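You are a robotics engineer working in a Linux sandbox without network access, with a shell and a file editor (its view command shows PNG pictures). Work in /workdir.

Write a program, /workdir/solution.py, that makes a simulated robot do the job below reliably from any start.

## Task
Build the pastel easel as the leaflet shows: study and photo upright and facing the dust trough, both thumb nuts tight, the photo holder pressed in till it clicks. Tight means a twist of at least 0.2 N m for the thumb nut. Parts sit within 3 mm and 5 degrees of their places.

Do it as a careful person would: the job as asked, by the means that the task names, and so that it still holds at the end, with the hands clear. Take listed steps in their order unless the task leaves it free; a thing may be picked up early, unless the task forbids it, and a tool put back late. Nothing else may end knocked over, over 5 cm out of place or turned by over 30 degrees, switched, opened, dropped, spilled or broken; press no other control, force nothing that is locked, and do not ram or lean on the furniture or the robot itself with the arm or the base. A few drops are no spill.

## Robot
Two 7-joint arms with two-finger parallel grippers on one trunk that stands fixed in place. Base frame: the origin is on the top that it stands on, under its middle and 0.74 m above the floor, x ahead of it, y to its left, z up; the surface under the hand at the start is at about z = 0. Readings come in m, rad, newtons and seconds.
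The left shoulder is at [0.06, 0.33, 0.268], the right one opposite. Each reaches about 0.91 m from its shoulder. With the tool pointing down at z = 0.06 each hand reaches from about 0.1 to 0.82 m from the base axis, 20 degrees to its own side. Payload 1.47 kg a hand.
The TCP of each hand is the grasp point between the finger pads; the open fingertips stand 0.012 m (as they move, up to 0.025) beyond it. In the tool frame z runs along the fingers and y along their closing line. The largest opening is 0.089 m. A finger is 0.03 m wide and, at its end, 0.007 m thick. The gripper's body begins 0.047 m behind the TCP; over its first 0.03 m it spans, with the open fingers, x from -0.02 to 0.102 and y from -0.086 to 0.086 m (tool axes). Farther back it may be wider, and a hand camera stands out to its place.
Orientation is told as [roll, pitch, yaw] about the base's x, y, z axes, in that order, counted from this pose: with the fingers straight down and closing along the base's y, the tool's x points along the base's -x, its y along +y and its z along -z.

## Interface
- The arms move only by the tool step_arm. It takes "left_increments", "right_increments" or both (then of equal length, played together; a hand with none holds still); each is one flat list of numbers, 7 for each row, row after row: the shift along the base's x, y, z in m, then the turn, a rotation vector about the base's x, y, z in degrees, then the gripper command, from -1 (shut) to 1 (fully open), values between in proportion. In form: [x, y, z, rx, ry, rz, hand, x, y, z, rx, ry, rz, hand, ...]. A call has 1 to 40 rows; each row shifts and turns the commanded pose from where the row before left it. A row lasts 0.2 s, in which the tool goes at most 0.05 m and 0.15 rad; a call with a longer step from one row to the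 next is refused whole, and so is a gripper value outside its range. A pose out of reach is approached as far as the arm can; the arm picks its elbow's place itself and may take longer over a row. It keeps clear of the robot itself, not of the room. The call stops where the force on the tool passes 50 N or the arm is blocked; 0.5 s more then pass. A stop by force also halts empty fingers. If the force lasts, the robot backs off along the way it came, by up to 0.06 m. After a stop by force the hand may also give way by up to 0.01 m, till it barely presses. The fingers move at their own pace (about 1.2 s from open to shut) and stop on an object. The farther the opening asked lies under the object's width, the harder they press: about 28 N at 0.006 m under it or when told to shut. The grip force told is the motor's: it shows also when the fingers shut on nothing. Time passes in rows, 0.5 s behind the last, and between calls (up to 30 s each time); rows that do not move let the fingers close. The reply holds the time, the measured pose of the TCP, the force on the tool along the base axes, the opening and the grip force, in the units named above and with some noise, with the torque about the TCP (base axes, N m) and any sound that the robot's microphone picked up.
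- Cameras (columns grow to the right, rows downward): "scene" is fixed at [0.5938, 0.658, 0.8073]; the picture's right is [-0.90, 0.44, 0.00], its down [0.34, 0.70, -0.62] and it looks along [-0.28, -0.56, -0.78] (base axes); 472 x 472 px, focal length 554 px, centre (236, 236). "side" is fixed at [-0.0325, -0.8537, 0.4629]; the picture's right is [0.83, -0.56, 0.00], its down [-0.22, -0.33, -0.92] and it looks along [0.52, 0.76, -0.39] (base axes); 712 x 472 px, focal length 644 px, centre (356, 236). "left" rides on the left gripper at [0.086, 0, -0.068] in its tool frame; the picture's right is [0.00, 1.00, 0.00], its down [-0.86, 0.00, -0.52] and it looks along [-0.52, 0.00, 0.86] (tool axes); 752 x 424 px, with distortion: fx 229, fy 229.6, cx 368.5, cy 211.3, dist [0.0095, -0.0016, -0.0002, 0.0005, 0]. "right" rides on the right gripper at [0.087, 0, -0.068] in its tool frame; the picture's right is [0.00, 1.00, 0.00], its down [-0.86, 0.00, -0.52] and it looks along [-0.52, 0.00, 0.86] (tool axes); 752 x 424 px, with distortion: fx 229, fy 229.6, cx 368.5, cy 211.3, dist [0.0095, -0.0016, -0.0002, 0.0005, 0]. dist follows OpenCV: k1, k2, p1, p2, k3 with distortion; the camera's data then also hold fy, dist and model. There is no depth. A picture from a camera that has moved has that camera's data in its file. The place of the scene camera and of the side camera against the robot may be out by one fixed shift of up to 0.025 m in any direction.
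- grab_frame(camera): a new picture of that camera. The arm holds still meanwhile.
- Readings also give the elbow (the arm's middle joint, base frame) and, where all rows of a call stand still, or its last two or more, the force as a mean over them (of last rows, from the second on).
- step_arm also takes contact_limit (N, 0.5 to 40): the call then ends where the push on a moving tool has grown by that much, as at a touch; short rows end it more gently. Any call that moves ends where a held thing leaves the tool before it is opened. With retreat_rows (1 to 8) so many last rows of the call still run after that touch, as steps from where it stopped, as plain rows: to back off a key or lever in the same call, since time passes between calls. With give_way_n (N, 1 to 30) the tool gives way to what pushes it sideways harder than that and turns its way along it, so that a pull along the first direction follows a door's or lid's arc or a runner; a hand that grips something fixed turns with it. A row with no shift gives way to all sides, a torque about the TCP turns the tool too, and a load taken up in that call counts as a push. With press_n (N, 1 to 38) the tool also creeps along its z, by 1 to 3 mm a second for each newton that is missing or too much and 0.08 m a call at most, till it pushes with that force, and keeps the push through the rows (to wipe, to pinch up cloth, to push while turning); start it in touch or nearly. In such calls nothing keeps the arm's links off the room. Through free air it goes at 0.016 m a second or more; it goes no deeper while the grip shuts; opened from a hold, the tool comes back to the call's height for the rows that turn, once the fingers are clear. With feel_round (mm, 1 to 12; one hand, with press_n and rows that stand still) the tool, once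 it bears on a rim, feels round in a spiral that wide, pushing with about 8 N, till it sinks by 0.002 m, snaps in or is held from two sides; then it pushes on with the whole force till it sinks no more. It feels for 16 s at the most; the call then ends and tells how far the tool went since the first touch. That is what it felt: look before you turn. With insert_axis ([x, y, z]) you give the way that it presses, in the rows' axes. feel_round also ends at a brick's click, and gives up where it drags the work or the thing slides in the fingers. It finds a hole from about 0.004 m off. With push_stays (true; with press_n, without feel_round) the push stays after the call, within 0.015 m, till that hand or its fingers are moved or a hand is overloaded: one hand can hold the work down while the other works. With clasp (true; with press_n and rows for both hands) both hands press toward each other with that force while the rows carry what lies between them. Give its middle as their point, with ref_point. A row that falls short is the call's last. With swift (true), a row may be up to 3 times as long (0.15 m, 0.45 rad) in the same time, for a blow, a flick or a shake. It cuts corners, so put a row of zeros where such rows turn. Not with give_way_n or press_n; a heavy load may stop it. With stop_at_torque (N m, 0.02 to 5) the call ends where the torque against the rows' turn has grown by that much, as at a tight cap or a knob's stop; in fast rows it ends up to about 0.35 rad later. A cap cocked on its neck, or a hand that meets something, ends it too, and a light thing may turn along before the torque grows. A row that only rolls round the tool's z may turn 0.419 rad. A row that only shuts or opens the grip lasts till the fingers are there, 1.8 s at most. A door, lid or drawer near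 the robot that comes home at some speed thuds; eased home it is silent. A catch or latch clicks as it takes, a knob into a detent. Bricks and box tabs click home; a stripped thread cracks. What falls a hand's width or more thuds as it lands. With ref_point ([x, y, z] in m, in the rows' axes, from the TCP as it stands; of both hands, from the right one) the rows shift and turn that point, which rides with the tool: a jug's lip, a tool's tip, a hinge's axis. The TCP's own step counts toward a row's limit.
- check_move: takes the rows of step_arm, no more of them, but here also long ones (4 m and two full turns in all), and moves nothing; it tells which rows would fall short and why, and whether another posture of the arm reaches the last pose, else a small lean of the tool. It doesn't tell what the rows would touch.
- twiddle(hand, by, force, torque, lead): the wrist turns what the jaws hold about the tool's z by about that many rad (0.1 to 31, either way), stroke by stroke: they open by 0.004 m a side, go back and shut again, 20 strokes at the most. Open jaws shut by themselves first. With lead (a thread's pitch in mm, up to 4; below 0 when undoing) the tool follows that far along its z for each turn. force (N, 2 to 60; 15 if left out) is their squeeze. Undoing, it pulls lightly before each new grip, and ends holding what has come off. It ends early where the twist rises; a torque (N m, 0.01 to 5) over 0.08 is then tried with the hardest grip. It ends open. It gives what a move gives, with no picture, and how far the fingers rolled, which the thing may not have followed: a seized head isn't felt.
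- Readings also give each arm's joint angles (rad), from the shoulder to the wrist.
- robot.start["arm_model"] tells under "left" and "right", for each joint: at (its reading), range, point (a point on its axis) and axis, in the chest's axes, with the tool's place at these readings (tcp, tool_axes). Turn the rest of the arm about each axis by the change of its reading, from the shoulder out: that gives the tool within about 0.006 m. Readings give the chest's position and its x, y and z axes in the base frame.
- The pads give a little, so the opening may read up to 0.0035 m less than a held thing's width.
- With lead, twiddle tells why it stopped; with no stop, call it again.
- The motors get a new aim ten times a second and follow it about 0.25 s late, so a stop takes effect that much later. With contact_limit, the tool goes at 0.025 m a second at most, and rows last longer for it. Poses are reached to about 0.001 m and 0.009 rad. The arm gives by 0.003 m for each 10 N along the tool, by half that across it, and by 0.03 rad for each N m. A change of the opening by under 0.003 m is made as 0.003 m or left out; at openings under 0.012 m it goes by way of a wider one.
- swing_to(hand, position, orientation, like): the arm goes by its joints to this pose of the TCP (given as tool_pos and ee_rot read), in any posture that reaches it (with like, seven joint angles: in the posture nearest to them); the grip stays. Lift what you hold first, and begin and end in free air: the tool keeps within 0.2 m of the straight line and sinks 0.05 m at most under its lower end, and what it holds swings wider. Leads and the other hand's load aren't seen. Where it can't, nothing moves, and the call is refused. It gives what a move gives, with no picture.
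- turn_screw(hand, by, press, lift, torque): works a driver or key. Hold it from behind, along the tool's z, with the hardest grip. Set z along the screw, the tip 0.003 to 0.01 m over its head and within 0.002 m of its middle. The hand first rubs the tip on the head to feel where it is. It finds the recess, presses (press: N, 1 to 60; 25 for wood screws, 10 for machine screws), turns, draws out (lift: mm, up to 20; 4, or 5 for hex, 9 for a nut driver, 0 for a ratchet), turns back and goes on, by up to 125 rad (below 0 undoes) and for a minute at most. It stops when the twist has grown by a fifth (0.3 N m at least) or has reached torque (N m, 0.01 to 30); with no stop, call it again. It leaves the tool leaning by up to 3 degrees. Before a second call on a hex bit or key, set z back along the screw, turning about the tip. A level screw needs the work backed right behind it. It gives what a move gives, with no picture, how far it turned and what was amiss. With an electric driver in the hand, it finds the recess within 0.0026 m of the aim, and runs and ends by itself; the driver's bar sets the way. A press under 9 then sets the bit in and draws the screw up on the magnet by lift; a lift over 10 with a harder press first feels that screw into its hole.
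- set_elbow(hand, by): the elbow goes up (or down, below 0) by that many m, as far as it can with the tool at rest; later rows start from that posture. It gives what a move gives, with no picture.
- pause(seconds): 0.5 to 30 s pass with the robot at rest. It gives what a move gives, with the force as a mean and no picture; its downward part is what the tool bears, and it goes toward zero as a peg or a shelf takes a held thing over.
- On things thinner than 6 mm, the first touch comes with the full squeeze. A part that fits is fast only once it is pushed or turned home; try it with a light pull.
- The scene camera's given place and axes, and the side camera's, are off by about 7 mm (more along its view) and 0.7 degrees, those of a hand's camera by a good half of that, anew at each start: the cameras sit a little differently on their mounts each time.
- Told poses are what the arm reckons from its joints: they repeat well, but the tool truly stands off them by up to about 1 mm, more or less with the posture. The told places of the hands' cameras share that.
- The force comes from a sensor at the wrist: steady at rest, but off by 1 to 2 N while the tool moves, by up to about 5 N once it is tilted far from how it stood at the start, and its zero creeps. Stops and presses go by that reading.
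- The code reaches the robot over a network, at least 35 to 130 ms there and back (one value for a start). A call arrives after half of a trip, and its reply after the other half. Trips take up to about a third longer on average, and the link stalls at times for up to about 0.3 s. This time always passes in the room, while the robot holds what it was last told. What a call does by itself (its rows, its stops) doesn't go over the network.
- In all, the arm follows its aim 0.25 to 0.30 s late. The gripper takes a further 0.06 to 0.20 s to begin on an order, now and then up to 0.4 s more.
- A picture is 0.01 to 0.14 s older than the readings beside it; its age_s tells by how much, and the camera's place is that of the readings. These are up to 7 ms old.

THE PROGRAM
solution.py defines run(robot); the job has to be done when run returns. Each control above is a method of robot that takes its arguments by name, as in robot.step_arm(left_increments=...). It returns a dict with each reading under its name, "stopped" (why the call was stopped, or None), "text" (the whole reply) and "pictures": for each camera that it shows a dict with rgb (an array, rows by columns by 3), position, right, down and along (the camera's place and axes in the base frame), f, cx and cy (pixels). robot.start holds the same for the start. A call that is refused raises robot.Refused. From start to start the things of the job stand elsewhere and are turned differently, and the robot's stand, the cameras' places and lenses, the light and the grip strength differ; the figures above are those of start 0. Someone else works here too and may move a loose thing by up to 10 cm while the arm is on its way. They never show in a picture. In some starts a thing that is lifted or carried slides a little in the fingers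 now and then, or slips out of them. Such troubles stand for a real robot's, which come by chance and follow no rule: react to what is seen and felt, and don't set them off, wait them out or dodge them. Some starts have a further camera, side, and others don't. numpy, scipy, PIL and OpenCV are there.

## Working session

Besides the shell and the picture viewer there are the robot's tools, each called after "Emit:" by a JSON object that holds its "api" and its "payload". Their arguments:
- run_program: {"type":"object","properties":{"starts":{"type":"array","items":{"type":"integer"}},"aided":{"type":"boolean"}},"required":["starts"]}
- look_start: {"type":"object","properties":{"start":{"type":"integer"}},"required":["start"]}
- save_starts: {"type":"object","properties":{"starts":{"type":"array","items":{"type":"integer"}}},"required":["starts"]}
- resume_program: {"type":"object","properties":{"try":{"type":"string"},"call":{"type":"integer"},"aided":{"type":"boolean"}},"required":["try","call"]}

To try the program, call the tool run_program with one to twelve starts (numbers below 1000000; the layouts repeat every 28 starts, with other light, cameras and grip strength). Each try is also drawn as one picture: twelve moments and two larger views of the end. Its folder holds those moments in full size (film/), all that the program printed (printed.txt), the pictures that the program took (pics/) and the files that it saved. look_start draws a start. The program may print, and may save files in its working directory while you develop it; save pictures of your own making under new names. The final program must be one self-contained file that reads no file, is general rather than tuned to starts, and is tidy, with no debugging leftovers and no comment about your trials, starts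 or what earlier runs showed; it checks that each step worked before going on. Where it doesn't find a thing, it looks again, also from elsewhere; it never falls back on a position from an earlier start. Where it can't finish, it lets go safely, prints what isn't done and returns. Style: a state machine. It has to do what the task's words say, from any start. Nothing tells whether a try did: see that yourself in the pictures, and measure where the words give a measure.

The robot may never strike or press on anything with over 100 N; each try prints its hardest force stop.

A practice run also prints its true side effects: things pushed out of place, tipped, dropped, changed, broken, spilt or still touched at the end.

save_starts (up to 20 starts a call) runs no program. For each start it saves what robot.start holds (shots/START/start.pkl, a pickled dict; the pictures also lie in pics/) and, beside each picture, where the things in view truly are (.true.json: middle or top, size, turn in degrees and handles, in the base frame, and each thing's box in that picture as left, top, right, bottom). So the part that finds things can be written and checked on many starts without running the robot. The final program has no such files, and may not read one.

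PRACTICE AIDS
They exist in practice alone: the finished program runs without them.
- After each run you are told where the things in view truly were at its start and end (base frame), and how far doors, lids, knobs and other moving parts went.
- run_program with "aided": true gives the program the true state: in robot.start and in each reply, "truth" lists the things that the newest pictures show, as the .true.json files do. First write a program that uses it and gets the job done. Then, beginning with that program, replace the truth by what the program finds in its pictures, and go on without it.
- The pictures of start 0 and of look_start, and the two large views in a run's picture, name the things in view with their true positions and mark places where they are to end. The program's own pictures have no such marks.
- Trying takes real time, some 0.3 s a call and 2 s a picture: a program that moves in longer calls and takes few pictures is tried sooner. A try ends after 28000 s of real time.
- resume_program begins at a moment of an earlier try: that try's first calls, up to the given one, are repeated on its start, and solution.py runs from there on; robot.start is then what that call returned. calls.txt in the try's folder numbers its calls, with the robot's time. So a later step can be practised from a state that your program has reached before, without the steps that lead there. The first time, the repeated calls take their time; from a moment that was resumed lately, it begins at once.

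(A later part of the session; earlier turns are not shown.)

Emit:
{"api": "run_program", "payload": {"starts": [0,1,2,3,4,5,6,7,8,9,10,11], "aided": true}}

```text
start 0: the program ran to its end; ended at 1202 s after 532 calls; force stops 0; side effects: none; picture: runs/022_start0/film.png
truly, at the start (base frame, m): easel base middle [0.267, -0.001, 0.015], turned -135.0 degrees; grooved post middle [0.385, 0.362, 0.104], turned -90.0 degrees; hand rest fork middle [0.32, 0.362, 0.046], turned -90.0 degrees; grooved post middle [0.385, 0.302, 0.104], turned 90.0 degrees; hand rest fork middle [0.32, 0.312, 0.046], turned -90.0 degrees; mounted sunset study middle [0.456, 0.287, 0.066], turned -90.0 degrees; ledge rail middle [0.308, -0.234, 0.026], turned 22.0 degrees; top rail middle [0.329, -0.287, 0.019], turned 22.0 degrees; small photo card middle [0.406, 0.229, 0.044], turned -90.0 degrees; dust trough middle [0.351, -0.343, 0.023], turned 22.0 degrees; red hand rest stick middle [0.372, -0.396, 0.018], turned 22.0 degrees; thumb nut middle [0.315, 0.257, 0.033], turned -90.0 degrees; thumb nut middle [0.315, 0.207, 0.033], turned -90.0 degrees; photo holder middle [0.354, 0.438, 0.008], turned -12.0 degrees; grey batten rest middle [0.339, -0.313, 0.009], turned -68.0 degrees; grey parts stand middle [0.38, 0.287, 0.017], turned -90.0 degrees
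truly, at the end (base frame, m): easel base middle [0.267, -0.002, 0.015], turned -135.0 degrees; grooved post middle [0.364, 0.045, 0.108], turned -138.0 degrees; hand rest fork middle [0.318, 0.125, 0.05], turned 45.0 degrees; grooved post middle [0.219, -0.098, 0.108], turned 42.0 degrees; hand rest fork middle [0.139, -0.05, 0.05], turned 45.0 degrees; mounted sunset study middle [0.292, -0.026, 0.118], turned -135.0 degrees; ledge rail middle [0.292, -0.027, 0.044], turned 45.0 degrees; top rail middle [0.292, -0.027, 0.187], turned 45.0 degrees; small photo card middle [0.291, -0.028, 0.231], turned -136.0 degrees; dust trough middle [0.261, 0.005, 0.035], turned 45.0 degrees; red hand rest stick middle [0.229, 0.037, 0.081], turned -135.0 degrees; thumb nut middle [0.364, 0.045, 0.201], turned -152.0 degrees; thumb nut middle [0.219, -0.099, 0.201], turned 179.0 degrees; photo holder middle [0.292, -0.027, 0.2], turned 44.0 degrees; red spray head middle [0.3, -0.595, 0.008], turned -90.0 degrees; small yellow bottle middle [0.3, -0.52, 0.056], turned -75.0 degrees
The easel is built.

start 1: the program ran to its end; ended at 1431 s after 664 calls; force stops 0; side effects: none; picture: runs/022_start1/film.png
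truly, at the start (base frame, m): easel base middle [0.313, -0.005, 0.015], turned -31.0 degrees; grooved post middle [0.402, 0.359, 0.104], turned -95.0 degrees; hand rest fork middle [0.337, 0.364, 0.046], turned -95.0 degrees; grooved post middle [0.397, 0.299, 0.104], turned 85.0 degrees; hand rest fork middle [0.333, 0.314, 0.046], turned -95.0 degrees; mounted sunset study middle [0.466, 0.278, 0.066], turned -95.0 degrees; ledge rail middle [0.317, -0.251, 0.026], turned 26.0 degrees; top rail middle [0.342, -0.303, 0.019], turned 26.0 degrees; small photo card middle [0.411, 0.224, 0.044], turned -95.0 degrees; dust trough middle [0.368, -0.357, 0.023], turned 26.0 degrees; red hand rest stick middle [0.393, -0.408, 0.018], turned 26.0 degrees; thumb nut middle [0.323, 0.26, 0.033], turned -95.0 degrees; thumb nut middle [0.319, 0.21, 0.033], turned -95.0 degrees; photo holder middle [0.282, 0.455, 0.008], turned 73.0 degrees; grey batten rest middle [0.354, -0.328, 0.009], turned -64.0 degrees; easel leaflet middle [0.649, -0.106, 0.133], turned -90.0 degrees
truly, at the end (base frame, m): easel base middle [0.313, -0.005, 0.015], turned -31.0 degrees; grooved post middle [0.244, 0.078, 0.108], turned -33.0 degrees; hand rest fork middle [0.392, -0.117, 0.05], turned 149.0 degrees; grooved post middle [0.419, -0.028, 0.108], turned 146.0 degrees; hand rest fork middle [0.178, 0.013, 0.05], turned 149.0 degrees; mounted sunset study middle [0.331, 0.025, 0.118], turned -31.0 degrees; ledge rail middle [0.331, 0.025, 0.044], turned -31.0 degrees; top rail middle [0.332, 0.025, 0.187], turned -31.0 degrees; small photo card middle [0.332, 0.025, 0.232], turned -31.0 degrees; dust trough middle [0.309, -0.012, 0.035], turned 149.0 degrees; red hand rest stick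 middle [0.286, -0.052, 0.081], turned 149.0 degrees; thumb nut middle [0.244, 0.078, 0.201], turned 130.0 degrees; thumb nut middle [0.419, -0.028, 0.201], turned 41.0 degrees; photo holder middle [0.332, 0.025, 0.201], turned -31.0 degrees; red spray head middle [0.3, -0.595, 0.008], turned -90.0 degrees; small yellow bottle middle [0.3, -0.52, 0.056], turned -75.0 degrees
The easel is built.

start 2: the program ran to its end; ended at 1139 s after 524 calls; force stops 0; side effects: none; picture: runs/022_start2/film.png
truly, at the start (base frame, m): easel base middle [0.301, 0.108, 0.015], turned -17.0 degrees; grooved post middle [0.289, 0.429, 0.104], turned -91.0 degrees; hand rest fork middle [0.224, 0.43, 0.046], turned -91.0 degrees; grooved post middle [0.287, 0.369, 0.104], turned 89.0 degrees; hand rest fork middle [0.223, 0.381, 0.046], turned -91.0 degrees; mounted sunset study middle [0.357, 0.352, 0.066], turned -91.0 degrees; ledge rail middle [0.377, -0.079, 0.026], turned 5.0 degrees; top rail middle [0.381, -0.135, 0.019], turned 5.0 degrees; small photo card middle [0.306, 0.295, 0.044], turned -91.0 degrees; dust trough middle [0.386, -0.195, 0.023], turned 5.0 degrees; red hand rest stick middle [0.391, -0.252, 0.018], turned 5.0 degrees; thumb nut middle [0.216, 0.326, 0.033], turned -91.0 degrees; thumb nut middle [0.215, 0.276, 0.033], turned -91.0 degrees; photo holder middle [0.38, 0.534, 0.008], turned -87.0 degrees; grey batten rest middle [0.384, -0.163, 0.009], turned -85.0 degrees; easel leaflet middle [0.619, 0.205, 0.133], turned -96.0 degrees
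truly, at the end (base frame, m): easel base middle [0.242, 0.139, 0.015], turned -14.0 degrees; grooved post middle [0.324, 0.03, 0.043], turned 167.0 degrees; hand rest fork middle [0.224, 0.43, 0.046], turned -91.0 degrees; grooved post middle [0.124, 0.077, 0.043], turned -11.0 degrees; hand rest fork middle [0.223, 0.381, 0.046], turned -91.0 degrees; mounted sunset study middle [0.223, 0.042, 0.038], turned -13.0 degrees; ledge rail middle [0.24, 0.117, 0.062], turned 163.0 degrees; top rail middle [0.208, -0.02, 0.019], turned 167.0 degrees; small photo card middle [0.307, 0.295, 0.044], turned -91.0 degrees; dust trough middle [0.387, -0.197, 0.023], turned 5.0 degrees; red hand rest stick middle [0.392, -0.254, 0.018], turned 5.0 degrees; thumb nut middle [0.304, -0.056, 0.015], turned 10.0 degrees; thumb nut middle [0.104, -0.01, 0.016], turned 94.0 degrees; photo holder middle [0.38, 0.534, 0.008], turned -87.0 degrees; pump stand middle [0.38, -0.958, 0.046], turned 0.0 degrees; red spray head middle [0.3, -0.495, 0.008], turned -90.0 degrees
Not done: nut 2, holder, photo, trough, fork 1, fork 2, stick. Last setback: there is no way to hold the nut 2

start 3: the program ran to its end; ended at 1333 s after 612 calls; force stops 0; side effects: none; picture: runs/022_start3/film.png
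truly, at the start (base frame, m): easel base middle [0.257, 0.056, 0.015], turned -6.0 degrees; grooved post middle [0.437, 0.487, 0.104], turned -101.0 degrees; hand rest fork middle [0.373, 0.499, 0.046], turned -101.0 degrees; grooved post middle [0.425, 0.428, 0.104], turned 79.0 degrees; hand rest fork middle [0.364, 0.45, 0.046], turned -101.0 degrees; mounted sunset study middle [0.492, 0.4, 0.066], turned -101.0 degrees; ledge rail middle [0.325, -0.101, 0.026], turned -5.0 degrees; top rail middle [0.32, -0.158, 0.019], turned -5.0 degrees; small photo card middle [0.432, 0.353, 0.044], turned -101.0 degrees; dust trough middle [0.32, -0.351, 0.011], turned 176.0 degrees; red hand rest stick middle [0.31, -0.275, 0.018], turned -5.0 degrees; thumb nut middle [0.348, 0.397, 0.033], turned -101.0 degrees; thumb nut middle [0.339, 0.348, 0.033], turned -101.0 degrees; photo holder middle [0.291, 0.245, 0.008], turned 46.0 degrees; grey batten rest middle [0.318, -0.186, 0.009], turned -95.0 degrees; grey parts stand middle [0.418, 0.414, 0.017], turned -101.0 degrees
truly, at the end (base frame, m): easel base middle [0.257, 0.056, 0.015], turned -6.0 degrees; grooved post middle [0.16, 0.102, 0.108], turned -8.0 degrees; hand rest fork middle [0.376, -0.013, 0.05], turned 174.0 degrees; grooved post middle [0.362, 0.079, 0.108], turned 172.0 degrees; hand rest fork middle [0.127, 0.015, 0.05], turned 173.0 degrees; mounted sunset study middle [0.261, 0.09, 0.118], turned -6.0 degrees; ledge rail middle [0.261, 0.091, 0.044], turned -6.0 degrees; top rail middle [0.261, 0.091, 0.187], turned 174.0 degrees; small photo card middle [0.261, 0.091, 0.231], turned -6.0 degrees; dust trough middle [0.256, 0.047, 0.035], turned -6.0 degrees; red hand rest stick middle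 [0.251, 0.0, 0.081], turned 173.0 degrees; thumb nut middle [0.16, 0.102, 0.201], turned -25.0 degrees; thumb nut middle [0.362, 0.079, 0.201], turned 28.0 degrees; photo holder middle [0.261, 0.091, 0.2], turned -6.0 degrees; pump stand middle [0.38, -0.958, 0.046], turned 0.0 degrees; red spray head middle [0.3, -0.495, 0.008], turned -90.0 degrees
truly, parts that move: light switch rocker turns from -7 (shut) to 7 (open) degrees: 7 at the start, 7 to 7 on the way, 7 at the end
The easel is built.

start 4: the program ran to its end; ended at 1229 s after 541 calls; force stops 0; side effects: none; picture: runs/022_start4/film.png
truly, at the start (base frame, m): easel base middle [0.311, 0.047, 0.015], turned -172.0 degrees; grooved post middle [0.37, 0.498, 0.104], turned -117.0 degrees; hand rest fork middle [0.312, 0.528, 0.046], turned -117.0 degrees; grooved post middle [0.343, 0.445, 0.104], turned 63.0 degrees; hand rest fork middle [0.29, 0.483, 0.046], turned -117.0 degrees; mounted sunset study middle [0.399, 0.399, 0.066], turned -117.0 degrees; ledge rail middle [0.38, -0.321, 0.014], turned -4.0 degrees; top rail middle [0.334, -0.157, 0.019], turned 4.0 degrees; small photo card middle [0.328, 0.37, 0.044], turned -117.0 degrees; dust trough middle [0.428, -0.216, 0.02], turned 9.0 degrees; red hand rest stick middle [0.342, -0.274, 0.018], turned 4.0 degrees; thumb nut middle [0.26, 0.437, 0.033], turned -117.0 degrees; thumb nut middle [0.237, 0.392, 0.033], turned -117.0 degrees; photo holder middle [0.455, 0.2, 0.008], turned -59.0 degrees; grey batten rest middle [0.336, -0.185, 0.009], turned -86.0 degrees; grey parts stand middle [0.331, 0.434, 0.017], turned -117.0 degrees
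truly, at the end (base frame, m): easel base middle [0.311, 0.047, 0.015], turned -172.0 degrees; grooved post middle [0.417, 0.026, 0.108], turned -175.0 degrees; hand rest fork middle [0.428, 0.118, 0.05], turned -172.0 degrees; grooved post middle [0.215, -0.001, 0.108], turned 5.0 degrees; hand rest fork middle [0.179, 0.085, 0.05], turned -172.0 degrees; mounted sunset study middle [0.316, 0.012, 0.118], turned -172.0 degrees; ledge rail middle [0.316, 0.012, 0.044], turned 8.0 degrees; top rail middle [0.316, 0.012, 0.187], turned -172.0 degrees; small photo card middle [0.317, 0.012, 0.231], turned -172.0 degrees; dust trough middle [0.309, 0.056, 0.035], turned 8.0 degrees; red hand rest stick middle [0.303, 0.101, 0.081], turned 8.0 degrees; thumb nut middle [0.417, 0.026, 0.201], turned -8.0 degrees; thumb nut middle [0.215, -0.001, 0.201], turned -142.0 degrees; photo holder middle [0.316, 0.012, 0.199], turned 8.0 degrees; pump stand middle [0.38, -0.958, 0.046], turned 0.0 degrees; red spray head middle [0.3, -0.495, 0.008], turned -90.0 degrees
truly, parts that move: light switch rocker turns from -7 (shut) to 7 (open) degrees: 7 at the start, 7 to 7 on the way, 7 at the end
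The easel is built.

start 5: the program ran to its end; ended at 1280 s after 558 calls; force stops 0; side effects: none; picture: runs/022_start5/film.png
truly, at the start (base frame, m): easel base middle [0.225, -0.102, 0.015], turned 68.0 degrees; grooved post middle [0.377, 0.31, 0.104], turned -100.0 degrees; hand rest fork middle [0.313, 0.321, 0.046], turned -100.0 degrees; grooved post middle [0.367, 0.251, 0.104], turned 80.0 degrees; hand rest fork middle [0.305, 0.272, 0.046], turned -100.0 degrees; mounted sunset study middle [0.434, 0.225, 0.066], turned -100.0 degrees; ledge rail middle [0.431, -0.356, 0.026], turned -26.0 degrees; top rail middle [0.405, -0.407, 0.019], turned -26.0 degrees; small photo card middle [0.376, 0.176, 0.044], turned -100.0 degrees; dust trough middle [0.379, -0.461, 0.023], turned -26.0 degrees; red hand rest stick middle [0.354, -0.512, 0.018], turned -26.0 degrees; thumb nut middle [0.291, 0.219, 0.033], turned -100.0 degrees; thumb nut middle [0.282, 0.169, 0.033], turned -100.0 degrees; photo holder middle [0.516, 0.106, 0.008], turned -121.0 degrees; grey batten rest middle [0.393, -0.432, 0.009], turned -116.0 degrees; grey parts stand middle [0.36, 0.237, 0.017], turned -100.0 degrees
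truly, at the end (base frame, m): easel base middle [0.225, -0.102, 0.015], turned 67.0 degrees; grooved post middle [0.154, -0.183, 0.108], turned 65.0 degrees; grooved post middle [0.232, 0.006, 0.108], turned -115.0 degrees; hand rest fork middle [0.305, 0.272, 0.046], turned -100.0 degrees; mounted sunset study middle [0.193, -0.088, 0.118], turned 68.0 degrees; ledge rail middle [0.193, -0.088, 0.044], turned -112.0 degrees; top rail middle [0.193, -0.089, 0.187], turned 68.0 degrees; small photo card middle [0.376, 0.176, 0.044], turned -100.0 degrees; dust trough middle [0.379, -0.461, 0.023], turned -26.0 degrees; red hand rest stick middle [0.354, -0.512, 0.018], turned -26.0 degrees; thumb nut middle [0.232, 0.006, 0.201], turned 54.0 degrees; thumb nut middle [0.154, -0.183, 0.201], turned -180.0 degrees; photo holder middle [0.194, -0.088, 0.204], turned -112.0 degrees; small yellow bottle middle [0.299, -0.62, 0.056], turned -75.0 degrees; small teal bottle middle [0.38, -0.62, 0.056], turned -105.0 degrees; red spray head middle [0.3, -0.695, 0.008], turned -90.0 degrees
truly, parts that move: light switch rocker turns from -7 (shut) to 7 (open) degrees: 7 at the start, 7 to 7 on the way, 7 at the end
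Not done: holder, photo, trough, fork 1, fork 2, stick. Last setback: the holder does not click

start 6: the program ran to its end; ended at 1301 s after 587 calls; force stops 0; side effects: none; picture: runs/022_start6/film.png
truly, at the start (base frame, m): easel base middle [0.293, 0.033, 0.015], turned -17.0 degrees; grooved post middle [0.271, 0.374, 0.104], turned -80.0 degrees; hand rest fork middle [0.207, 0.363, 0.046], turned -80.0 degrees; grooved post middle [0.281, 0.315, 0.104], turned 93.0 degrees; hand rest fork middle [0.215, 0.314, 0.046], turned -80.0 degrees; mounted sunset study middle [0.353, 0.312, 0.066], turned -80.0 degrees; ledge rail middle [0.334, -0.161, 0.026], turned 19.0 degrees; top rail middle [0.352, -0.214, 0.019], turned 19.0 degrees; small photo card middle [0.314, 0.246, 0.044], turned -80.0 degrees; dust trough middle [0.372, -0.271, 0.023], turned 19.0 degrees; red hand rest stick middle [0.391, -0.325, 0.018], turned 19.0 degrees; thumb nut middle [0.22, 0.259, 0.033], turned -80.0 degrees; thumb nut middle [0.228, 0.209, 0.033], turned -80.0 degrees; photo holder middle [0.408, 0.493, 0.008], turned 157.0 degrees; small red bottle middle [0.46, -0.47, 0.056], turned -90.0 degrees; easel leaflet middle [0.631, 0.099, 0.133], turned -93.0 degrees
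truly, at the end (base frame, m): easel base middle [0.293, 0.033, 0.015], turned -17.0 degrees; grooved post middle [0.206, 0.097, 0.108], turned -20.0 degrees; hand rest fork middle [0.158, 0.017, 0.05], turned 163.0 degrees; grooved post middle [0.401, 0.036, 0.108], turned 160.0 degrees; hand rest fork middle [0.397, -0.056, 0.05], turned 163.0 degrees; mounted sunset study middle [0.304, 0.066, 0.118], turned -17.0 degrees; ledge rail middle [0.304, 0.067, 0.044], turned 163.0 degrees; top rail middle [0.303, 0.067, 0.187], turned -17.0 degrees; small photo card middle [0.303, 0.067, 0.231], turned -16.0 degrees; dust trough middle [0.291, 0.025, 0.035], turned 163.0 degrees; red hand rest stick middle [0.277, -0.02, 0.081], turned -17.0 degrees; thumb nut middle [0.401, 0.036, 0.201], turned 147.0 degrees; thumb nut middle [0.207, 0.097, 0.201], turned 57.0 degrees; photo holder middle [0.303, 0.067, 0.199], turned 163.0 degrees; red spray head middle [0.3, -0.545, 0.008], turned -90.0 degrees; yellow spray head middle [0.37, -0.545, 0.008], turned -90.0 degrees
The easel is built.

start 7: the program ran to its end; ended at 1246 s after 507 calls; force stops 0; side effects: none; picture: runs/022_start7/film.png
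truly, at the start (base frame, m): easel base middle [0.354, 0.005, 0.015], turned -85.0 degrees; grooved post middle [0.397, 0.363, 0.104], turned -89.0 degrees; hand rest fork middle [0.332, 0.361, 0.046], turned -89.0 degrees; grooved post middle [0.398, 0.303, 0.104], turned 91.0 degrees; hand rest fork middle [0.333, 0.311, 0.046], turned -89.0 degrees; mounted sunset study middle [0.469, 0.289, 0.066], turned -89.0 degrees; ledge rail middle [0.364, -0.225, 0.025], turned -14.0 degrees; top rail middle [0.409, -0.307, 0.019], turned -21.0 degrees; small photo card middle [0.42, 0.23, 0.044], turned -89.0 degrees; dust trough middle [0.388, -0.363, 0.023], turned -21.0 degrees; red hand rest stick middle [0.367, -0.416, 0.018], turned -21.0 degrees; thumb nut middle [0.329, 0.256, 0.033], turned -89.0 degrees; thumb nut middle [0.33, 0.206, 0.033], turned -89.0 degrees; photo holder middle [0.489, 0.059, 0.008], turned 7.0 degrees; grey batten rest middle [0.399, -0.333, 0.009], turned -111.0 degrees; easel leaflet middle [0.639, 0.01, 0.133], turned -88.0 degrees
truly, at the end (base frame, m): easel base middle [0.354, 0.005, 0.015], turned -85.0 degrees; grooved post middle [0.38, 0.109, 0.108], turned -87.0 degrees; hand rest fork middle [0.332, 0.361, 0.046], turned -89.0 degrees; grooved post middle [0.397, -0.094, 0.108], turned 93.0 degrees; hand rest fork middle [0.333, 0.311, 0.046], turned -89.0 degrees; mounted sunset study middle [0.389, 0.007, 0.118], turned -85.0 degrees; ledge rail middle [0.389, 0.008, 0.044], turned -85.0 degrees; top rail middle [0.388, 0.007, 0.187], turned 95.0 degrees; small photo card middle [0.42, 0.23, 0.044], turned -89.0 degrees; dust trough middle [0.388, -0.363, 0.023], turned -21.0 degrees; red hand rest stick middle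 [0.367, -0.416, 0.018], turned -21.0 degrees; thumb nut middle [0.397, -0.094, 0.201], turned 79.0 degrees; thumb nut middle [0.38, 0.109, 0.201], turned -96.0 degrees; photo holder middle [0.254, -0.013, 0.008], turned 119.0 degrees; red spray head middle [0.3, -0.595, 0.008], turned -90.0 degrees; small yellow bottle middle [0.3, -0.52, 0.056], turned -75.0 degrees
Not done: holder, photo, trough, fork 1, fork 2, stick. Last setback: the holder does not click

start 8: the program ran to its end; ended at 1629 s after 759 calls; force stops 0; side effects: none; picture: runs/022_start8/film.png
truly, at the start (base frame, m): easel base middle [0.314, 0.001, 0.015], turned -48.0 degrees; grooved post middle [0.346, 0.4, 0.104], turned -109.0 degrees; hand rest fork middle [0.284, 0.421, 0.046], turned -109.0 degrees; grooved post middle [0.327, 0.344, 0.104], turned 71.0 degrees; hand rest fork middle [0.268, 0.374, 0.046], turned -109.0 degrees; mounted sunset study middle [0.389, 0.307, 0.066], turned -109.0 degrees; ledge rail middle [0.466, -0.225, 0.026], turned -6.0 degrees; top rail middle [0.46, -0.282, 0.019], turned -6.0 degrees; small photo card middle [0.323, 0.268, 0.044], turned -109.0 degrees; dust trough middle [0.455, -0.341, 0.023], turned -6.0 degrees; red hand rest stick middle [0.449, -0.398, 0.018], turned -6.0 degrees; thumb nut middle [0.246, 0.323, 0.033], turned -109.0 degrees; thumb nut middle [0.23, 0.276, 0.033], turned -109.0 degrees; photo holder middle [0.522, 0.171, 0.008], turned -114.0 degrees; easel leaflet middle [0.635, 0.092, 0.133], turned -95.0 degrees; grey parts stand middle [0.317, 0.331, 0.017], turned -109.0 degrees
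truly, at the end (base frame, m): easel base middle [0.314, 0.001, 0.015], turned -48.0 degrees; grooved post middle [0.408, -0.051, 0.108], turned 130.0 degrees; hand rest fork middle [0.19, 0.057, 0.05], turned -49.0 degrees; grooved post middle [0.272, 0.1, 0.108], turned -50.0 degrees; hand rest fork middle [0.356, -0.129, 0.05], turned 132.0 degrees; mounted sunset study middle [0.34, 0.025, 0.118], turned -48.0 degrees; ledge rail middle [0.34, 0.024, 0.044], turned -48.0 degrees; top rail middle [0.341, 0.024, 0.187], turned -48.0 degrees; small photo card middle [0.34, 0.024, 0.232], turned -48.0 degrees; dust trough middle [0.307, -0.005, 0.035], turned 132.0 degrees; red hand rest stick middle [0.273, -0.036, 0.081], turned -48.0 degrees; thumb nut middle [0.272, 0.1, 0.201], turned -66.0 degrees; thumb nut middle [0.408, -0.051, 0.201], turned -19.0 degrees; photo holder middle [0.341, 0.024, 0.2], turned 132.0 degrees; red spray head middle [0.3, -0.595, 0.008], turned -90.0 degrees; small yellow bottle middle [0.3, -0.52, 0.056], turned -75.0 degrees
The easel is built.

start 9: the program ran to its end; ended at 1250 s after 537 calls; force stops 0; side effects: none; picture: runs/022_start9/film.png
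truly, at the start (base frame, m): easel base middle [0.323, -0.074, 0.015], turned 150.0 degrees; grooved post middle [0.375, 0.302, 0.104], turned -94.0 degrees; hand rest fork middle [0.31, 0.307, 0.046], turned -94.0 degrees; grooved post middle [0.37, 0.243, 0.104], turned 86.0 degrees; hand rest fork middle [0.306, 0.258, 0.046], turned -94.0 degrees; mounted sunset study middle [0.439, 0.222, 0.066], turned -94.0 degrees; ledge rail middle [0.349, -0.308, 0.026], turned 21.0 degrees; top rail middle [0.37, -0.361, 0.019], turned 21.0 degrees; small photo card middle [0.385, 0.168, 0.044], turned -94.0 degrees; dust trough middle [0.391, -0.417, 0.023], turned 21.0 degrees; red hand rest stick middle [0.412, -0.47, 0.018], turned 21.0 degrees; thumb nut middle [0.297, 0.203, 0.033], turned -94.0 degrees; thumb nut middle [0.293, 0.153, 0.033], turned -94.0 degrees; photo holder middle [0.228, 0.125, 0.008], turned -143.0 degrees; grey batten rest middle [0.38, -0.387, 0.009], turned -69.0 degrees; small red bottle middle [0.46, -0.57, 0.056], turned -90.0 degrees
truly, at the end (base frame, m): easel base middle [0.323, -0.074, 0.015], turned 150.0 degrees; grooved post middle [0.393, -0.155, 0.108], turned 148.0 degrees; hand rest fork middle [0.243, 0.037, 0.05], turned -30.0 degrees; grooved post middle [0.218, -0.053, 0.108], turned -32.0 degrees; hand rest fork middle [0.459, -0.089, 0.05], turned -30.0 degrees; mounted sunset study middle [0.305, -0.104, 0.118], turned 150.0 degrees; ledge rail middle [0.306, -0.104, 0.044], turned -30.0 degrees; top rail middle [0.306, -0.103, 0.187], turned -30.0 degrees; small photo card middle [0.306, -0.103, 0.231], turned 150.0 degrees; dust trough middle [0.328, -0.066, 0.035], turned 150.0 degrees; red hand rest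 stick middle [0.35, -0.026, 0.081], turned -30.0 degrees; thumb nut middle [0.218, -0.053, 0.201], turned 127.0 degrees; thumb nut middle [0.393, -0.155, 0.201], turned 54.0 degrees; photo holder middle [0.306, -0.103, 0.2], turned -30.0 degrees; small yellow bottle middle [0.3, -0.57, 0.056], turned -75.0 degrees; red spray head middle [0.3, -0.645, 0.008], turned -90.0 degrees
truly, parts that move: light switch rocker turns from -7 (shut) to 7 (open) degrees: 7 at the start, 7 to 7 on the way, 7 at the end
The easel is built.

start 10: the program ran to its end; ended at 1141 s after 487 calls; force stops 0; side effects: none; picture: runs/022_start10/film.png
truly, at the start (base frame, m): easel base middle [0.244, 0.012, 0.015], turned -38.0 degrees; grooved post middle [0.348, 0.393, 0.104], turned -103.0 degrees; hand rest fork middle [0.285, 0.408, 0.046], turned -103.0 degrees; grooved post middle [0.335, 0.335, 0.104], turned 77.0 degrees; hand rest fork middle [0.274, 0.359, 0.046], turned -103.0 degrees; mounted sunset study middle [0.401, 0.305, 0.066], turned -103.0 degrees; ledge rail middle [0.387, -0.217, 0.026], turned -3.0 degrees; top rail middle [0.356, -0.293, 0.019], turned 9.0 degrees; small photo card middle [0.339, 0.259, 0.044], turned -103.0 degrees; dust trough middle [0.365, -0.352, 0.023], turned 9.0 degrees; red hand rest stick middle [0.373, -0.408, 0.018], turned 9.0 degrees; thumb nut middle [0.257, 0.306, 0.033], turned -103.0 degrees; thumb nut middle [0.246, 0.257, 0.033], turned -103.0 degrees; photo holder middle [0.515, 0.308, 0.008], turned 2.0 degrees; grey parts stand middle [0.327, 0.321, 0.017], turned -103.0 degrees; easel leaflet middle [0.641, 0.004, 0.133], turned -87.0 degrees
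truly, at the end (base frame, m): easel base middle [0.244, 0.012, 0.015], turned -38.0 degrees; grooved post middle [0.185, 0.102, 0.108], turned -40.0 degrees; hand rest fork middle [0.285, 0.408, 0.046], turned -103.0 degrees; grooved post middle [0.346, -0.023, 0.108], turned 140.0 degrees; hand rest fork middle [0.274, 0.359, 0.046], turned -103.0 degrees; mounted sunset study middle [0.265, 0.04, 0.118], turned -37.0 degrees; ledge rail middle [0.266, 0.04, 0.044], turned -37.0 degrees; top rail middle [0.266, 0.04, 0.187], turned -38.0 degrees; small photo card middle [0.34, 0.259, 0.044], turned -103.0 degrees; dust trough middle [0.365, -0.352, 0.023], turned 9.0 degrees; red hand rest stick middle [0.373, -0.408, 0.018], turned 9.0 degrees; thumb nut middle [0.185, 0.102, 0.201], turned -57.0 degrees; thumb nut middle [0.346, -0.023, 0.201], turned -51.0 degrees; photo holder middle [0.267, 0.039, 0.204], turned -38.0 degrees; red spray head middle [0.3, -0.595, 0.008], turned -90.0 degrees; small yellow bottle middle [0.3, -0.52, 0.056], turned -75.0 degrees
truly, parts that move: light switch rocker turns from -7 (shut) to 7 (open) degrees: 7 at the start, 7 to 7 on the way, 7 at the end
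Not done: holder, photo, trough, fork 1, fork 2, stick. Last setback: the holder does not click

start 11: the program ran to its end; ended at 1180 s after 519 calls; force stops 0; side effects: none; picture: runs/022_start11/film.png
truly, at the start (base frame, m): easel base middle [0.232, -0.045, 0.015], turned -3.0 degrees; grooved post middle [0.392, 0.293, 0.104], turned -72.0 degrees; hand rest fork middle [0.33, 0.273, 0.046], turned -72.0 degrees; grooved post middle [0.41, 0.235, 0.104], turned 108.0 degrees; hand rest fork middle [0.345, 0.225, 0.046], turned -72.0 degrees; mounted sunset study middle [0.482, 0.243, 0.066], turned -72.0 degrees; ledge rail middle [0.412, -0.233, 0.026], turned -28.0 degrees; top rail middle [0.385, -0.283, 0.019], turned -28.0 degrees; small photo card middle [0.452, 0.172, 0.044], turned -72.0 degrees; dust trough middle [0.357, -0.336, 0.023], turned -28.0 degrees; red hand rest stick middle [0.33, -0.386, 0.018], turned -28.0 degrees; thumb nut middle [0.357, 0.171, 0.033], turned -72.0 degrees; thumb nut middle [0.373, 0.124, 0.033], turned -72.0 degrees; photo holder middle [0.234, 0.219, 0.008], turned -27.0 degrees; grey batten rest middle [0.372, -0.308, 0.009], turned -118.0 degrees; grey parts stand middle [0.41, 0.22, 0.017], turned -72.0 degrees
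truly, at the end (base frame, m): easel base middle [0.232, -0.045, 0.015], turned -3.0 degrees; grooved post middle [0.335, -0.016, 0.108], turned 175.0 degrees; hand rest fork middle [0.354, -0.107, 0.05], turned 176.0 degrees; grooved post middle [0.132, -0.005, 0.108], turned -6.0 degrees; hand rest fork middle [0.104, -0.094, 0.05], turned -3.0 degrees; mounted sunset study middle [0.234, -0.011, 0.118], turned -3.0 degrees; ledge rail middle [0.234, -0.011, 0.044], turned -3.0 degrees; top rail middle [0.233, -0.011, 0.187], turned 177.0 degrees; small photo card middle [0.233, -0.01, 0.231], turned -3.0 degrees; dust trough middle [0.231, -0.054, 0.035], turned 177.0 degrees; red hand rest stick middle [0.229, -0.1, 0.081], turned 177.0 degrees; thumb nut middle [0.335, -0.016, 0.201], turned 169.0 degrees; thumb nut middle [0.132, -0.005, 0.201], turned 22.0 degrees; photo holder middle [0.233, -0.011, 0.199], turned 177.0 degrees; small yellow bottle middle [0.3, -0.62, 0.056], turned -75.0 degrees; small teal bottle middle [0.38, -0.62, 0.056], turned -105.0 degrees
truly, parts that move: light switch rocker turns from -7 (shut) to 7 (open) degrees: 7 at the start, 7 to 7 on the way, 7 at the end
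The easel is built.
```

```bash
cd /workdir; grep -n "== TIGHTEN nut 2" runs/022_start2/log.txt | head -1; awk '/== PLAN nut 2/{p=1} p' runs/022_start2/log.txt | grep -v "^      " | cut -c1-260 | head -50
```

```text
308:[672] == TIGHTEN nut 2 call 322
[633] == PLAN nut 2 call 296
[633] plan nut 2 2.05 left 19 14
[633] == APPROACH nut 2 call 296
[641]   fit 49 
[641] == GRASP nut 2 call 302
[651] shut 0.0268 [ 0.2 -0.2 -0.1] 28.2
[653] == AIM nut 2 call 308
[658]    slide [-0.8 -0.8  1. ] gain 0.00 of 0.72 
[658]   fit 50 
[658]   fit 51 
[660]    slide [-0.8 -0.8  0.5] gain 0.00 of 0.71 
[660]   fit 52 
[660]   fit 53 
[660] == INSERT nut 2 call 314
[662]    aim 0.0 0.0 [-0.3  0.   8.7] [ 0.  -0.1 -0.1] [ 0.3 -0.4 -0.8] [0.06 0.05 0.03] 0.0268
[663]    touch [-0.4  0.2  5.8] [ 0.  -0.1 -0.1] [ 0.2 -0.3  0.1] [0.08 0.06 0.02] 0.0268
[665]    aim -1.3 0.0 [-0.4 -0.8  8.6] [ 0.  -0.1 -0.1] [ 0.3 -0.2 -0.8] [0.04 0.07 0.02] 0.0268
[668]    free [-0.1 -1.3 -0.1] [ 0.  -0.1 -0. ] [ 0.5 -0.1 -1.7] [0.11 0.01 0.02] 0.0268
[669]    touch [-0.3 -1.1 -0.1] [ 0.  -0.1 -0. ] [0.3 0.  0. ] [0.11 0.06 0.02] 0.0268
[669] == RELEASE nut 2 call 320
[672] == TIGHTEN nut 2 call 322
[675]   fit 54 
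[744] twiddle ['time_s: 743.9', 'fingers rolled: 20.595', 'strokes: 7'] [ 0.001  0.001 -0.002]
[807] twiddle ['time_s: 806.6', 'fingers rolled: 15.708', 'strokes: 6'] [ 0.     0.001 -0.004]
[807]    STOPPED the twist at the wrist rose to the torque asked for
[830] twiddle ['time_s: 830.5', 'fingers rolled: 1.484', 'strokes: 3', 'stopped: the twist at the wrist rose to the torque asked for'] [-0.     0.002 -0.004]
[832] TIGHT the twist at the wrist rose to the torque asked for 6.0 7.0
[832] == CHECK nut 2 call 331
[836]   fit 55 
[836] CHECK nut 2 0.77 [-2.9 -1.8  0.4] [ 0.2 -0.5  0.5]
[847]   fit 56 
[847] CHECK nut 2 0.8 [-2.7 -1.6  0.7] [ 0.1 -0.5  0.4]
[847] SETBACK CHECK the nut 2 is not in its place
[847] == RECOVER nut 2 call 343
[850] == SEARCH nut 2 call 345
[867]   found nut 2 fit 57 sup 0.83 seen True [214.6 172.3 194.5] [  -0.27    0.12 -103.93] err [0.1 0.5 0.5] yaw 8.1 tilt 0.3/0
[867]   fit 57 
[867] == PLAN nut 2 call 354
[867] plan nut 2 1.14 left 0 14
[867] == APPROACH nut 2 call 354
[876]   found nut 2 fit 58 sup 0.82 seen True [214.4 172.6 194.8] [  -0.7     0.76 -103.95] err [0.3 0.7 0.8] yaw 8.0 tilt 1.0/0
[876]   fit 58 
[876]   fit 59 
[876] == GRASP nut 2 call 360
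[882] shut 0.0264 [-3.   0.   0.1] 27.5
[884] SETBACK GRASP stopped in row 3 (left hand): the force on the tool changed by as much as was asked; the commanded pose now lies on the row's line, as far along as the tool got
[884] == RECOVER nut 2 call 366
[886] == GAUGE nut 2 call 368
[886]    STOPPED stopped in row 4 (left hand): the held thing left the tool; the commanded pose is now the measured one
[887] SETBACK GAUGE the nut 2 has left the fingers
```

```bash
cd /workdir && for s in 5 7 10; do echo ---- $s; awk '/== PLAN holder/{p=1} p' runs/022_start$s/log.txt | grep -v "^       [a-gi-z]" | cut -c1-200 | head -48; done
```

```text
---- 5
[1031] == PLAN holder call 418
[1031] plan holder 4.2 right 3 0
[1031] == APPROACH holder call 418
[1041]   found holder fit 65 sup 0.87 seen True [529.1  97.2   8. ] [  90.      0.   -121.51] err [-0.7 -0.6 -0. ] yaw -0.5 tilt 90.0/90
[1041]   fit 65 
       holder  sup 0.87 n 136 [0.88 0.86] off [ 1.1 -1.3 -0.  -0.   0.  -0.8] err [-0.7 -0.6 -0. ] yaw -0.5 tilt 90.0/90
[1041]   fit 66 
       holder  sup 0.86 n 136 [0.85 0.87] off [ 0. -0. -0. -0.  0.  0.] err [-0.8 -0.6 -0. ] yaw -0.5 tilt 90.0/90
[1041] == GRASP holder call 424
[1048] shut 0.032 [-0.2 -0.5  0. ] 28.3
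[1050] == AIM holder call 430
[1056]    slide [-0.8  0.  -2. ] gain 0.01 of 0.81 
[1056]   fit 67 
      *holder  sup 0.76 n  53  off [-0.2  0.   0.1  0.  -0.1 -0. ] err [-1.   0.   0.1] yaw -0.0 tilt 0.3/1
[1056]   fit 68 
[1059]    slide [ 0.   0.8 -5. ] gain 0.01 of 0.80 
[1059]   fit 69 
      *holder  sup 0.76 n  53  off [-0.2  0.   0.1  0.  -0.1 -0. ] err [-0.2  0.1  0.9] yaw -0.5 tilt 0.2/1
[1059]   fit 70 
[1059] == INSERT holder call 436
[1060]    aim 0.0 0.0 [ 0.6  0.4 14.7] [-0.2  0.1 -0.1] [-0.4 -0.7  0.1] [ 0.03 -0.08 -0.1 ] 0.032
[1064]    free [-0.   0.2  5.7] [-0.4  0.   0.1] [-1.9 -2.1 11.2] [ 0.1   0.29 -0.04] 0.032
[1065] == RELEASE holder call 439
[1067] == PRESS holder call 441
[1077]    touch [ 0.194 -0.088  0.246] [ 0.3 -0.5  0.1]
[1081]    touch [ 0.194 -0.088  0.246] [0.  0.1 0. ]
[1086]    touch [ 0.194 -0.088  0.245] [ 0.5 -0.2  0.2]
[1088] CLICKED False
[1088] SETBACK PRESS the holder does not click
[1088] == RECOVER holder call 452
[1092] == PRESS holder call 454
[1100]    touch [ 0.194 -0.089  0.245] [ 0.5 -0.3  0. ]
[1104]    touch [ 0.194 -0.089  0.245] [-0.4 -0.9  0.6]
[1109]    touch [ 0.194 -0.088  0.245] [ 0.2 -1.2  0.1]
[1111] CLICKED False
[1111] SETBACK PRESS the holder does not click
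[1111] == RECOVER holder call 465
[1115] == PRESS holder call 467
[1122]    touch [ 0.194 -0.089  0.246] [ 0.4 -0.2  0.2]
[1127]    touch [ 0.194 -0.089  0.245] [-0.2 -1.   0.6]
[1132]    touch [ 0.193 -0.088  0.245] [ 0.2 -1.6  1.3]
[1134] CLICKED False
[1134] SETBACK PRESS the holder does not click
[1134] == RECOVER holder call 478
[1138] == PRESS holder call 480
[1146]    touch [ 0.193 -0.089  0.245] [ 0.7 -0.8  0.3]
[1150]    touch [ 0.194 -0.088  0.245] [ 0.  -0.9  0.7]
[1155]    touch [ 0.194 -0.089  0.245] [ 0.7 -1.3  0.8]
---- 7
[865] == PLAN holder call 349
[865] UNWIND [ 0.576 -0.119  0.227  1.906  0.023  1.351 -1.574]
[870]    unwound [ 0.01  -0.438 -0.007  1.817 -0.003  1.765  0.009]
[870] plan holder 7.7 left 2 1
[870] == APPROACH holder call 351
[884]   found holder fit 58 sup 0.80 seen True [486.7  74.6   8. ] [90.   -0.    6.23] err [ 0.7 -0.6 -0. ] yaw -0.8 tilt 90.0/90
[884]   fit 58 
       holder  sup 0.80 n 156 [0.82 0.78] off [-0.6  0.2 -0.   0.  -0.  -0.4] err [ 0.7 -0.6 -0. ] yaw -0.8 tilt 90.0/90
[884]   fit 59 
       holder  sup 0.80 n 156 [0.82 0.78] off [-0.  0. -0.  0. -0. -0.] err [ 0.7 -0.6 -0. ] yaw -0.8 tilt 90.0/90
[884] == GRASP holder call 357
[900] shut 0.032 [-0.2 -0.2 -0.2] 28.2
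[902] == AIM holder call 364
[910]    slide [0.8 4.8 1.5] gain 0.05 of 0.51 
[910]   fit 60 
      *holder  sup 0.65 n  46  off [-0.2 -0.  -0.   0.   0.  -0. ] err [-1.5  0.1  4.5] yaw 0.5 tilt 0.2/3
[910]   fit 61 
[912]    slide [0.8 4.8 1. ] gain 0.04 of 0.51 
[912]   fit 62 
      *holder  sup 0.66 n  46  off [-0.3 -0.  -0.1 -0.  -0.   0. ] err [-2.1  0.6  4.2] yaw 0.6 tilt 0.3/3
[912]   fit 63 
[912] == INSERT holder call 370
[914]    aim 0.0 0.0 [ 0.5  0.3 15.7] [ 0.2 -0.1 -0.1] [-1.  -1.8 -0.6] [ 0.12 -0.13  0.23] 0.032
[917]    touch [-0.5 -0.4 10.7] [-0.4 -0.1  0.4] [-1.4 -2.2  0.7] [ 0.12 -0.12  0.23] 0.032
[919]    aim -1.3 0.0 [-0.3  0.7 14.8] [-0.2  0.3 -0. ] [-0.5 -2.9  1.2] [ 0.06 -0.18  0.18] 0.032
[922]    touch [-0.4  1.   9.9] [-0.5  0.1  0.2] [-2.1 -3.2  1.2] [ 0.06 -0.11  0.18] 0.032
[927]    aim 1.3 0.0 [ 0.2 -2.2 16.8] [-0.4  0.4 -0.1] [-1.1 -1.6 -0.6] [ 0.1  -0.14  0.2 ] 0.032
[930]    touch [-0.4 -1.8 14.8] [-0.8 -0.1  0.2] [-1.3 -1.5  0.2] [ 0.15 -0.19  0.25] 0.032
[932]    aim -0.7 1.1 [ 0.5  0.2 14.6] [-0.5  0.2  0.1] [-0.5 -3.2  2. ] [ 0.04 -0.21  0.15] 0.032
[935]    free [-0.2  2.7  6.6] [-0.9  0.1  0.2] [-7.2 -0.8  8.9] [ 0.17 -0.26  0.29] 0.032
[936] == RELEASE holder call 384
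[936]    HEARD ['heard: thud']
[939] == PRESS holder call 386
[950]    free [0.388 0.008 0.219] [-0.2  0.   0.7]
[958]    free [0.389 0.008 0.219] [-2.5  2.8 10.3]
[967]    free [0.389 0.008 0.219] [-5.4  6.1 20.9]
[970] CLICKED False
[970] SETBACK PRESS the holder does not click
[970] == RECOVER holder call 397
[974] == PRESS holder call 399
[983]    free [0.388 0.008 0.219] [-0.9  0.4  2.7]
[991]    free [0.388 0.008 0.218] [-2.2  2.5 10.5]
[1000]    free [0.39  0.008 0.218] [-5.5  6.9 22.7]
[1003] CLICKED False
[1003] SETBACK PRESS the holder does not click
[1003] == RECOVER holder call 410
[1006] == PRESS holder call 412
[1016]    free [0.388 0.007 0.218] [-0.5 -0.1  1.5]
---- 10
[845] == PLAN holder call 326
[845] UNWIND [ 0.648 -0.412  0.3    2.155  0.112  1.389 -0.635]
[850]    unwound [ 0.103 -0.44  -0.07   1.819 -0.028  1.765  0.026]
[850] plan holder 0.12 left 0 0
[850] == APPROACH holder call 328
[861]   found holder fit 56 sup 0.86 seen True [514.1 325.8   8. ] [90.   -0.    1.81] err [ 1.3  0.3 -0. ] yaw -0.2 tilt 90.0/90
[861]   fit 56 
       holder  sup 0.86 n 159 [0.84 0.87] off [-0.6  0.3 -0.   0.  -0.  -0.4] err [ 1.3  0.3 -0. ] yaw -0.2 tilt 90.0/90
[861]   fit 57 
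       holder  sup 0.86 n 159 [0.84 0.88] off [-0.  0. -0.  0. -0.  0.] err [ 1.3  0.3 -0. ] yaw -0.2 tilt 90.0/90
[861] == GRASP holder call 334
[875] shut 0.0319 [-0.6  0.2  0. ] 28.0
[877] == SET_DOWN holder call 341
[886]    touch [ 0.5 -0.  -0.4] [-0.  -0.1  0. ] [-0.5  0.2  0.4] [-0.03 -0.08  0.03] 0.0319
[888] == PLAN holder call 346
[888] plan holder 1.75 left 2 0
[888] == APPROACH holder call 346
[898]   found holder fit 58 sup 0.83 seen True [434.8 121.8   8. ] [90.   -0.    2.02] err [-0.3  0.3  0. ] yaw 0.0 tilt 90.0/90
[898]   fit 58 
       holder  sup 0.83 n 165 [0.83 0.83] off [ 0.4  0.3 -0.  -0.  -0.  -0.2] err [-0.3  0.3  0. ] yaw 0.0 tilt 90.0/90
[898]   fit 59 
       holder  sup 0.83 n 165 [0.83 0.83] off [-0.  0. -0. -0. -0. -0.] err [-0.4  0.3  0. ] yaw -0.0 tilt 90.0/90
[898] == GRASP holder call 352
[909] shut 0.0319 [0.1 0.2 0.2] 27.7
[911] == AIM holder call 358
[918]    slide [0.8 4.  0.5] gain 0.00 of 0.45 
[918]   fit 60 
      *holder  sup 0.49 n  45  off [ 0.1  0.   0.   0.  -0.2 -0. ] err [-1.2  0.4  0. ] yaw 0.5 tilt 0.1/0
[918]   fit 61 
[921]    slide [0.8 4.  1. ] gain 0.00 of 0.44 
[921]   fit 62 
      *holder  sup 0.48 n  45  off [ 0.3  0.   0.2  0.  -0.  -0. ] err [ 0.1  0.2 -0.1] yaw 0.5 tilt 0.1/0
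[921]   fit 63 
[921] == INSERT holder call 364
[922]    aim 0.0 0.0 [ 0.1 -0.1 13.8] [-0.1 -0.   0. ] [-2.1 -0.2  0.4] [ 0.07 -0.2   0.25] 0.0319
[925]    free [ 0.2 -0.7  5.9] [-0.6  0.1 -0.1] [-4.8  0.9 11.4] [-0.11  0.06  0.18] 0.0319
[926] == RELEASE holder call 367
[929] == PRESS holder call 369
[938]    touch [0.268 0.04  0.247] [-0.5  0.4  0.8]
[942]    touch [0.268 0.04  0.246] [-0.9  0.7  1.7]
[948]    touch [0.268 0.04  0.245] [-0.7  0.5  1. ]
[949] CLICKED False
[949] SETBACK PRESS the holder does not click
[949] == RECOVER holder call 380
[954] == PRESS holder call 383
[962]    touch [0.268 0.041 0.245] [-0.7  0.5  0.9]
[967]    touch [0.268 0.04  0.245] [-1.   0.3  1.1]
[972]    touch [0.268 0.04  0.245] [-0.7  0.3  1.1]
```

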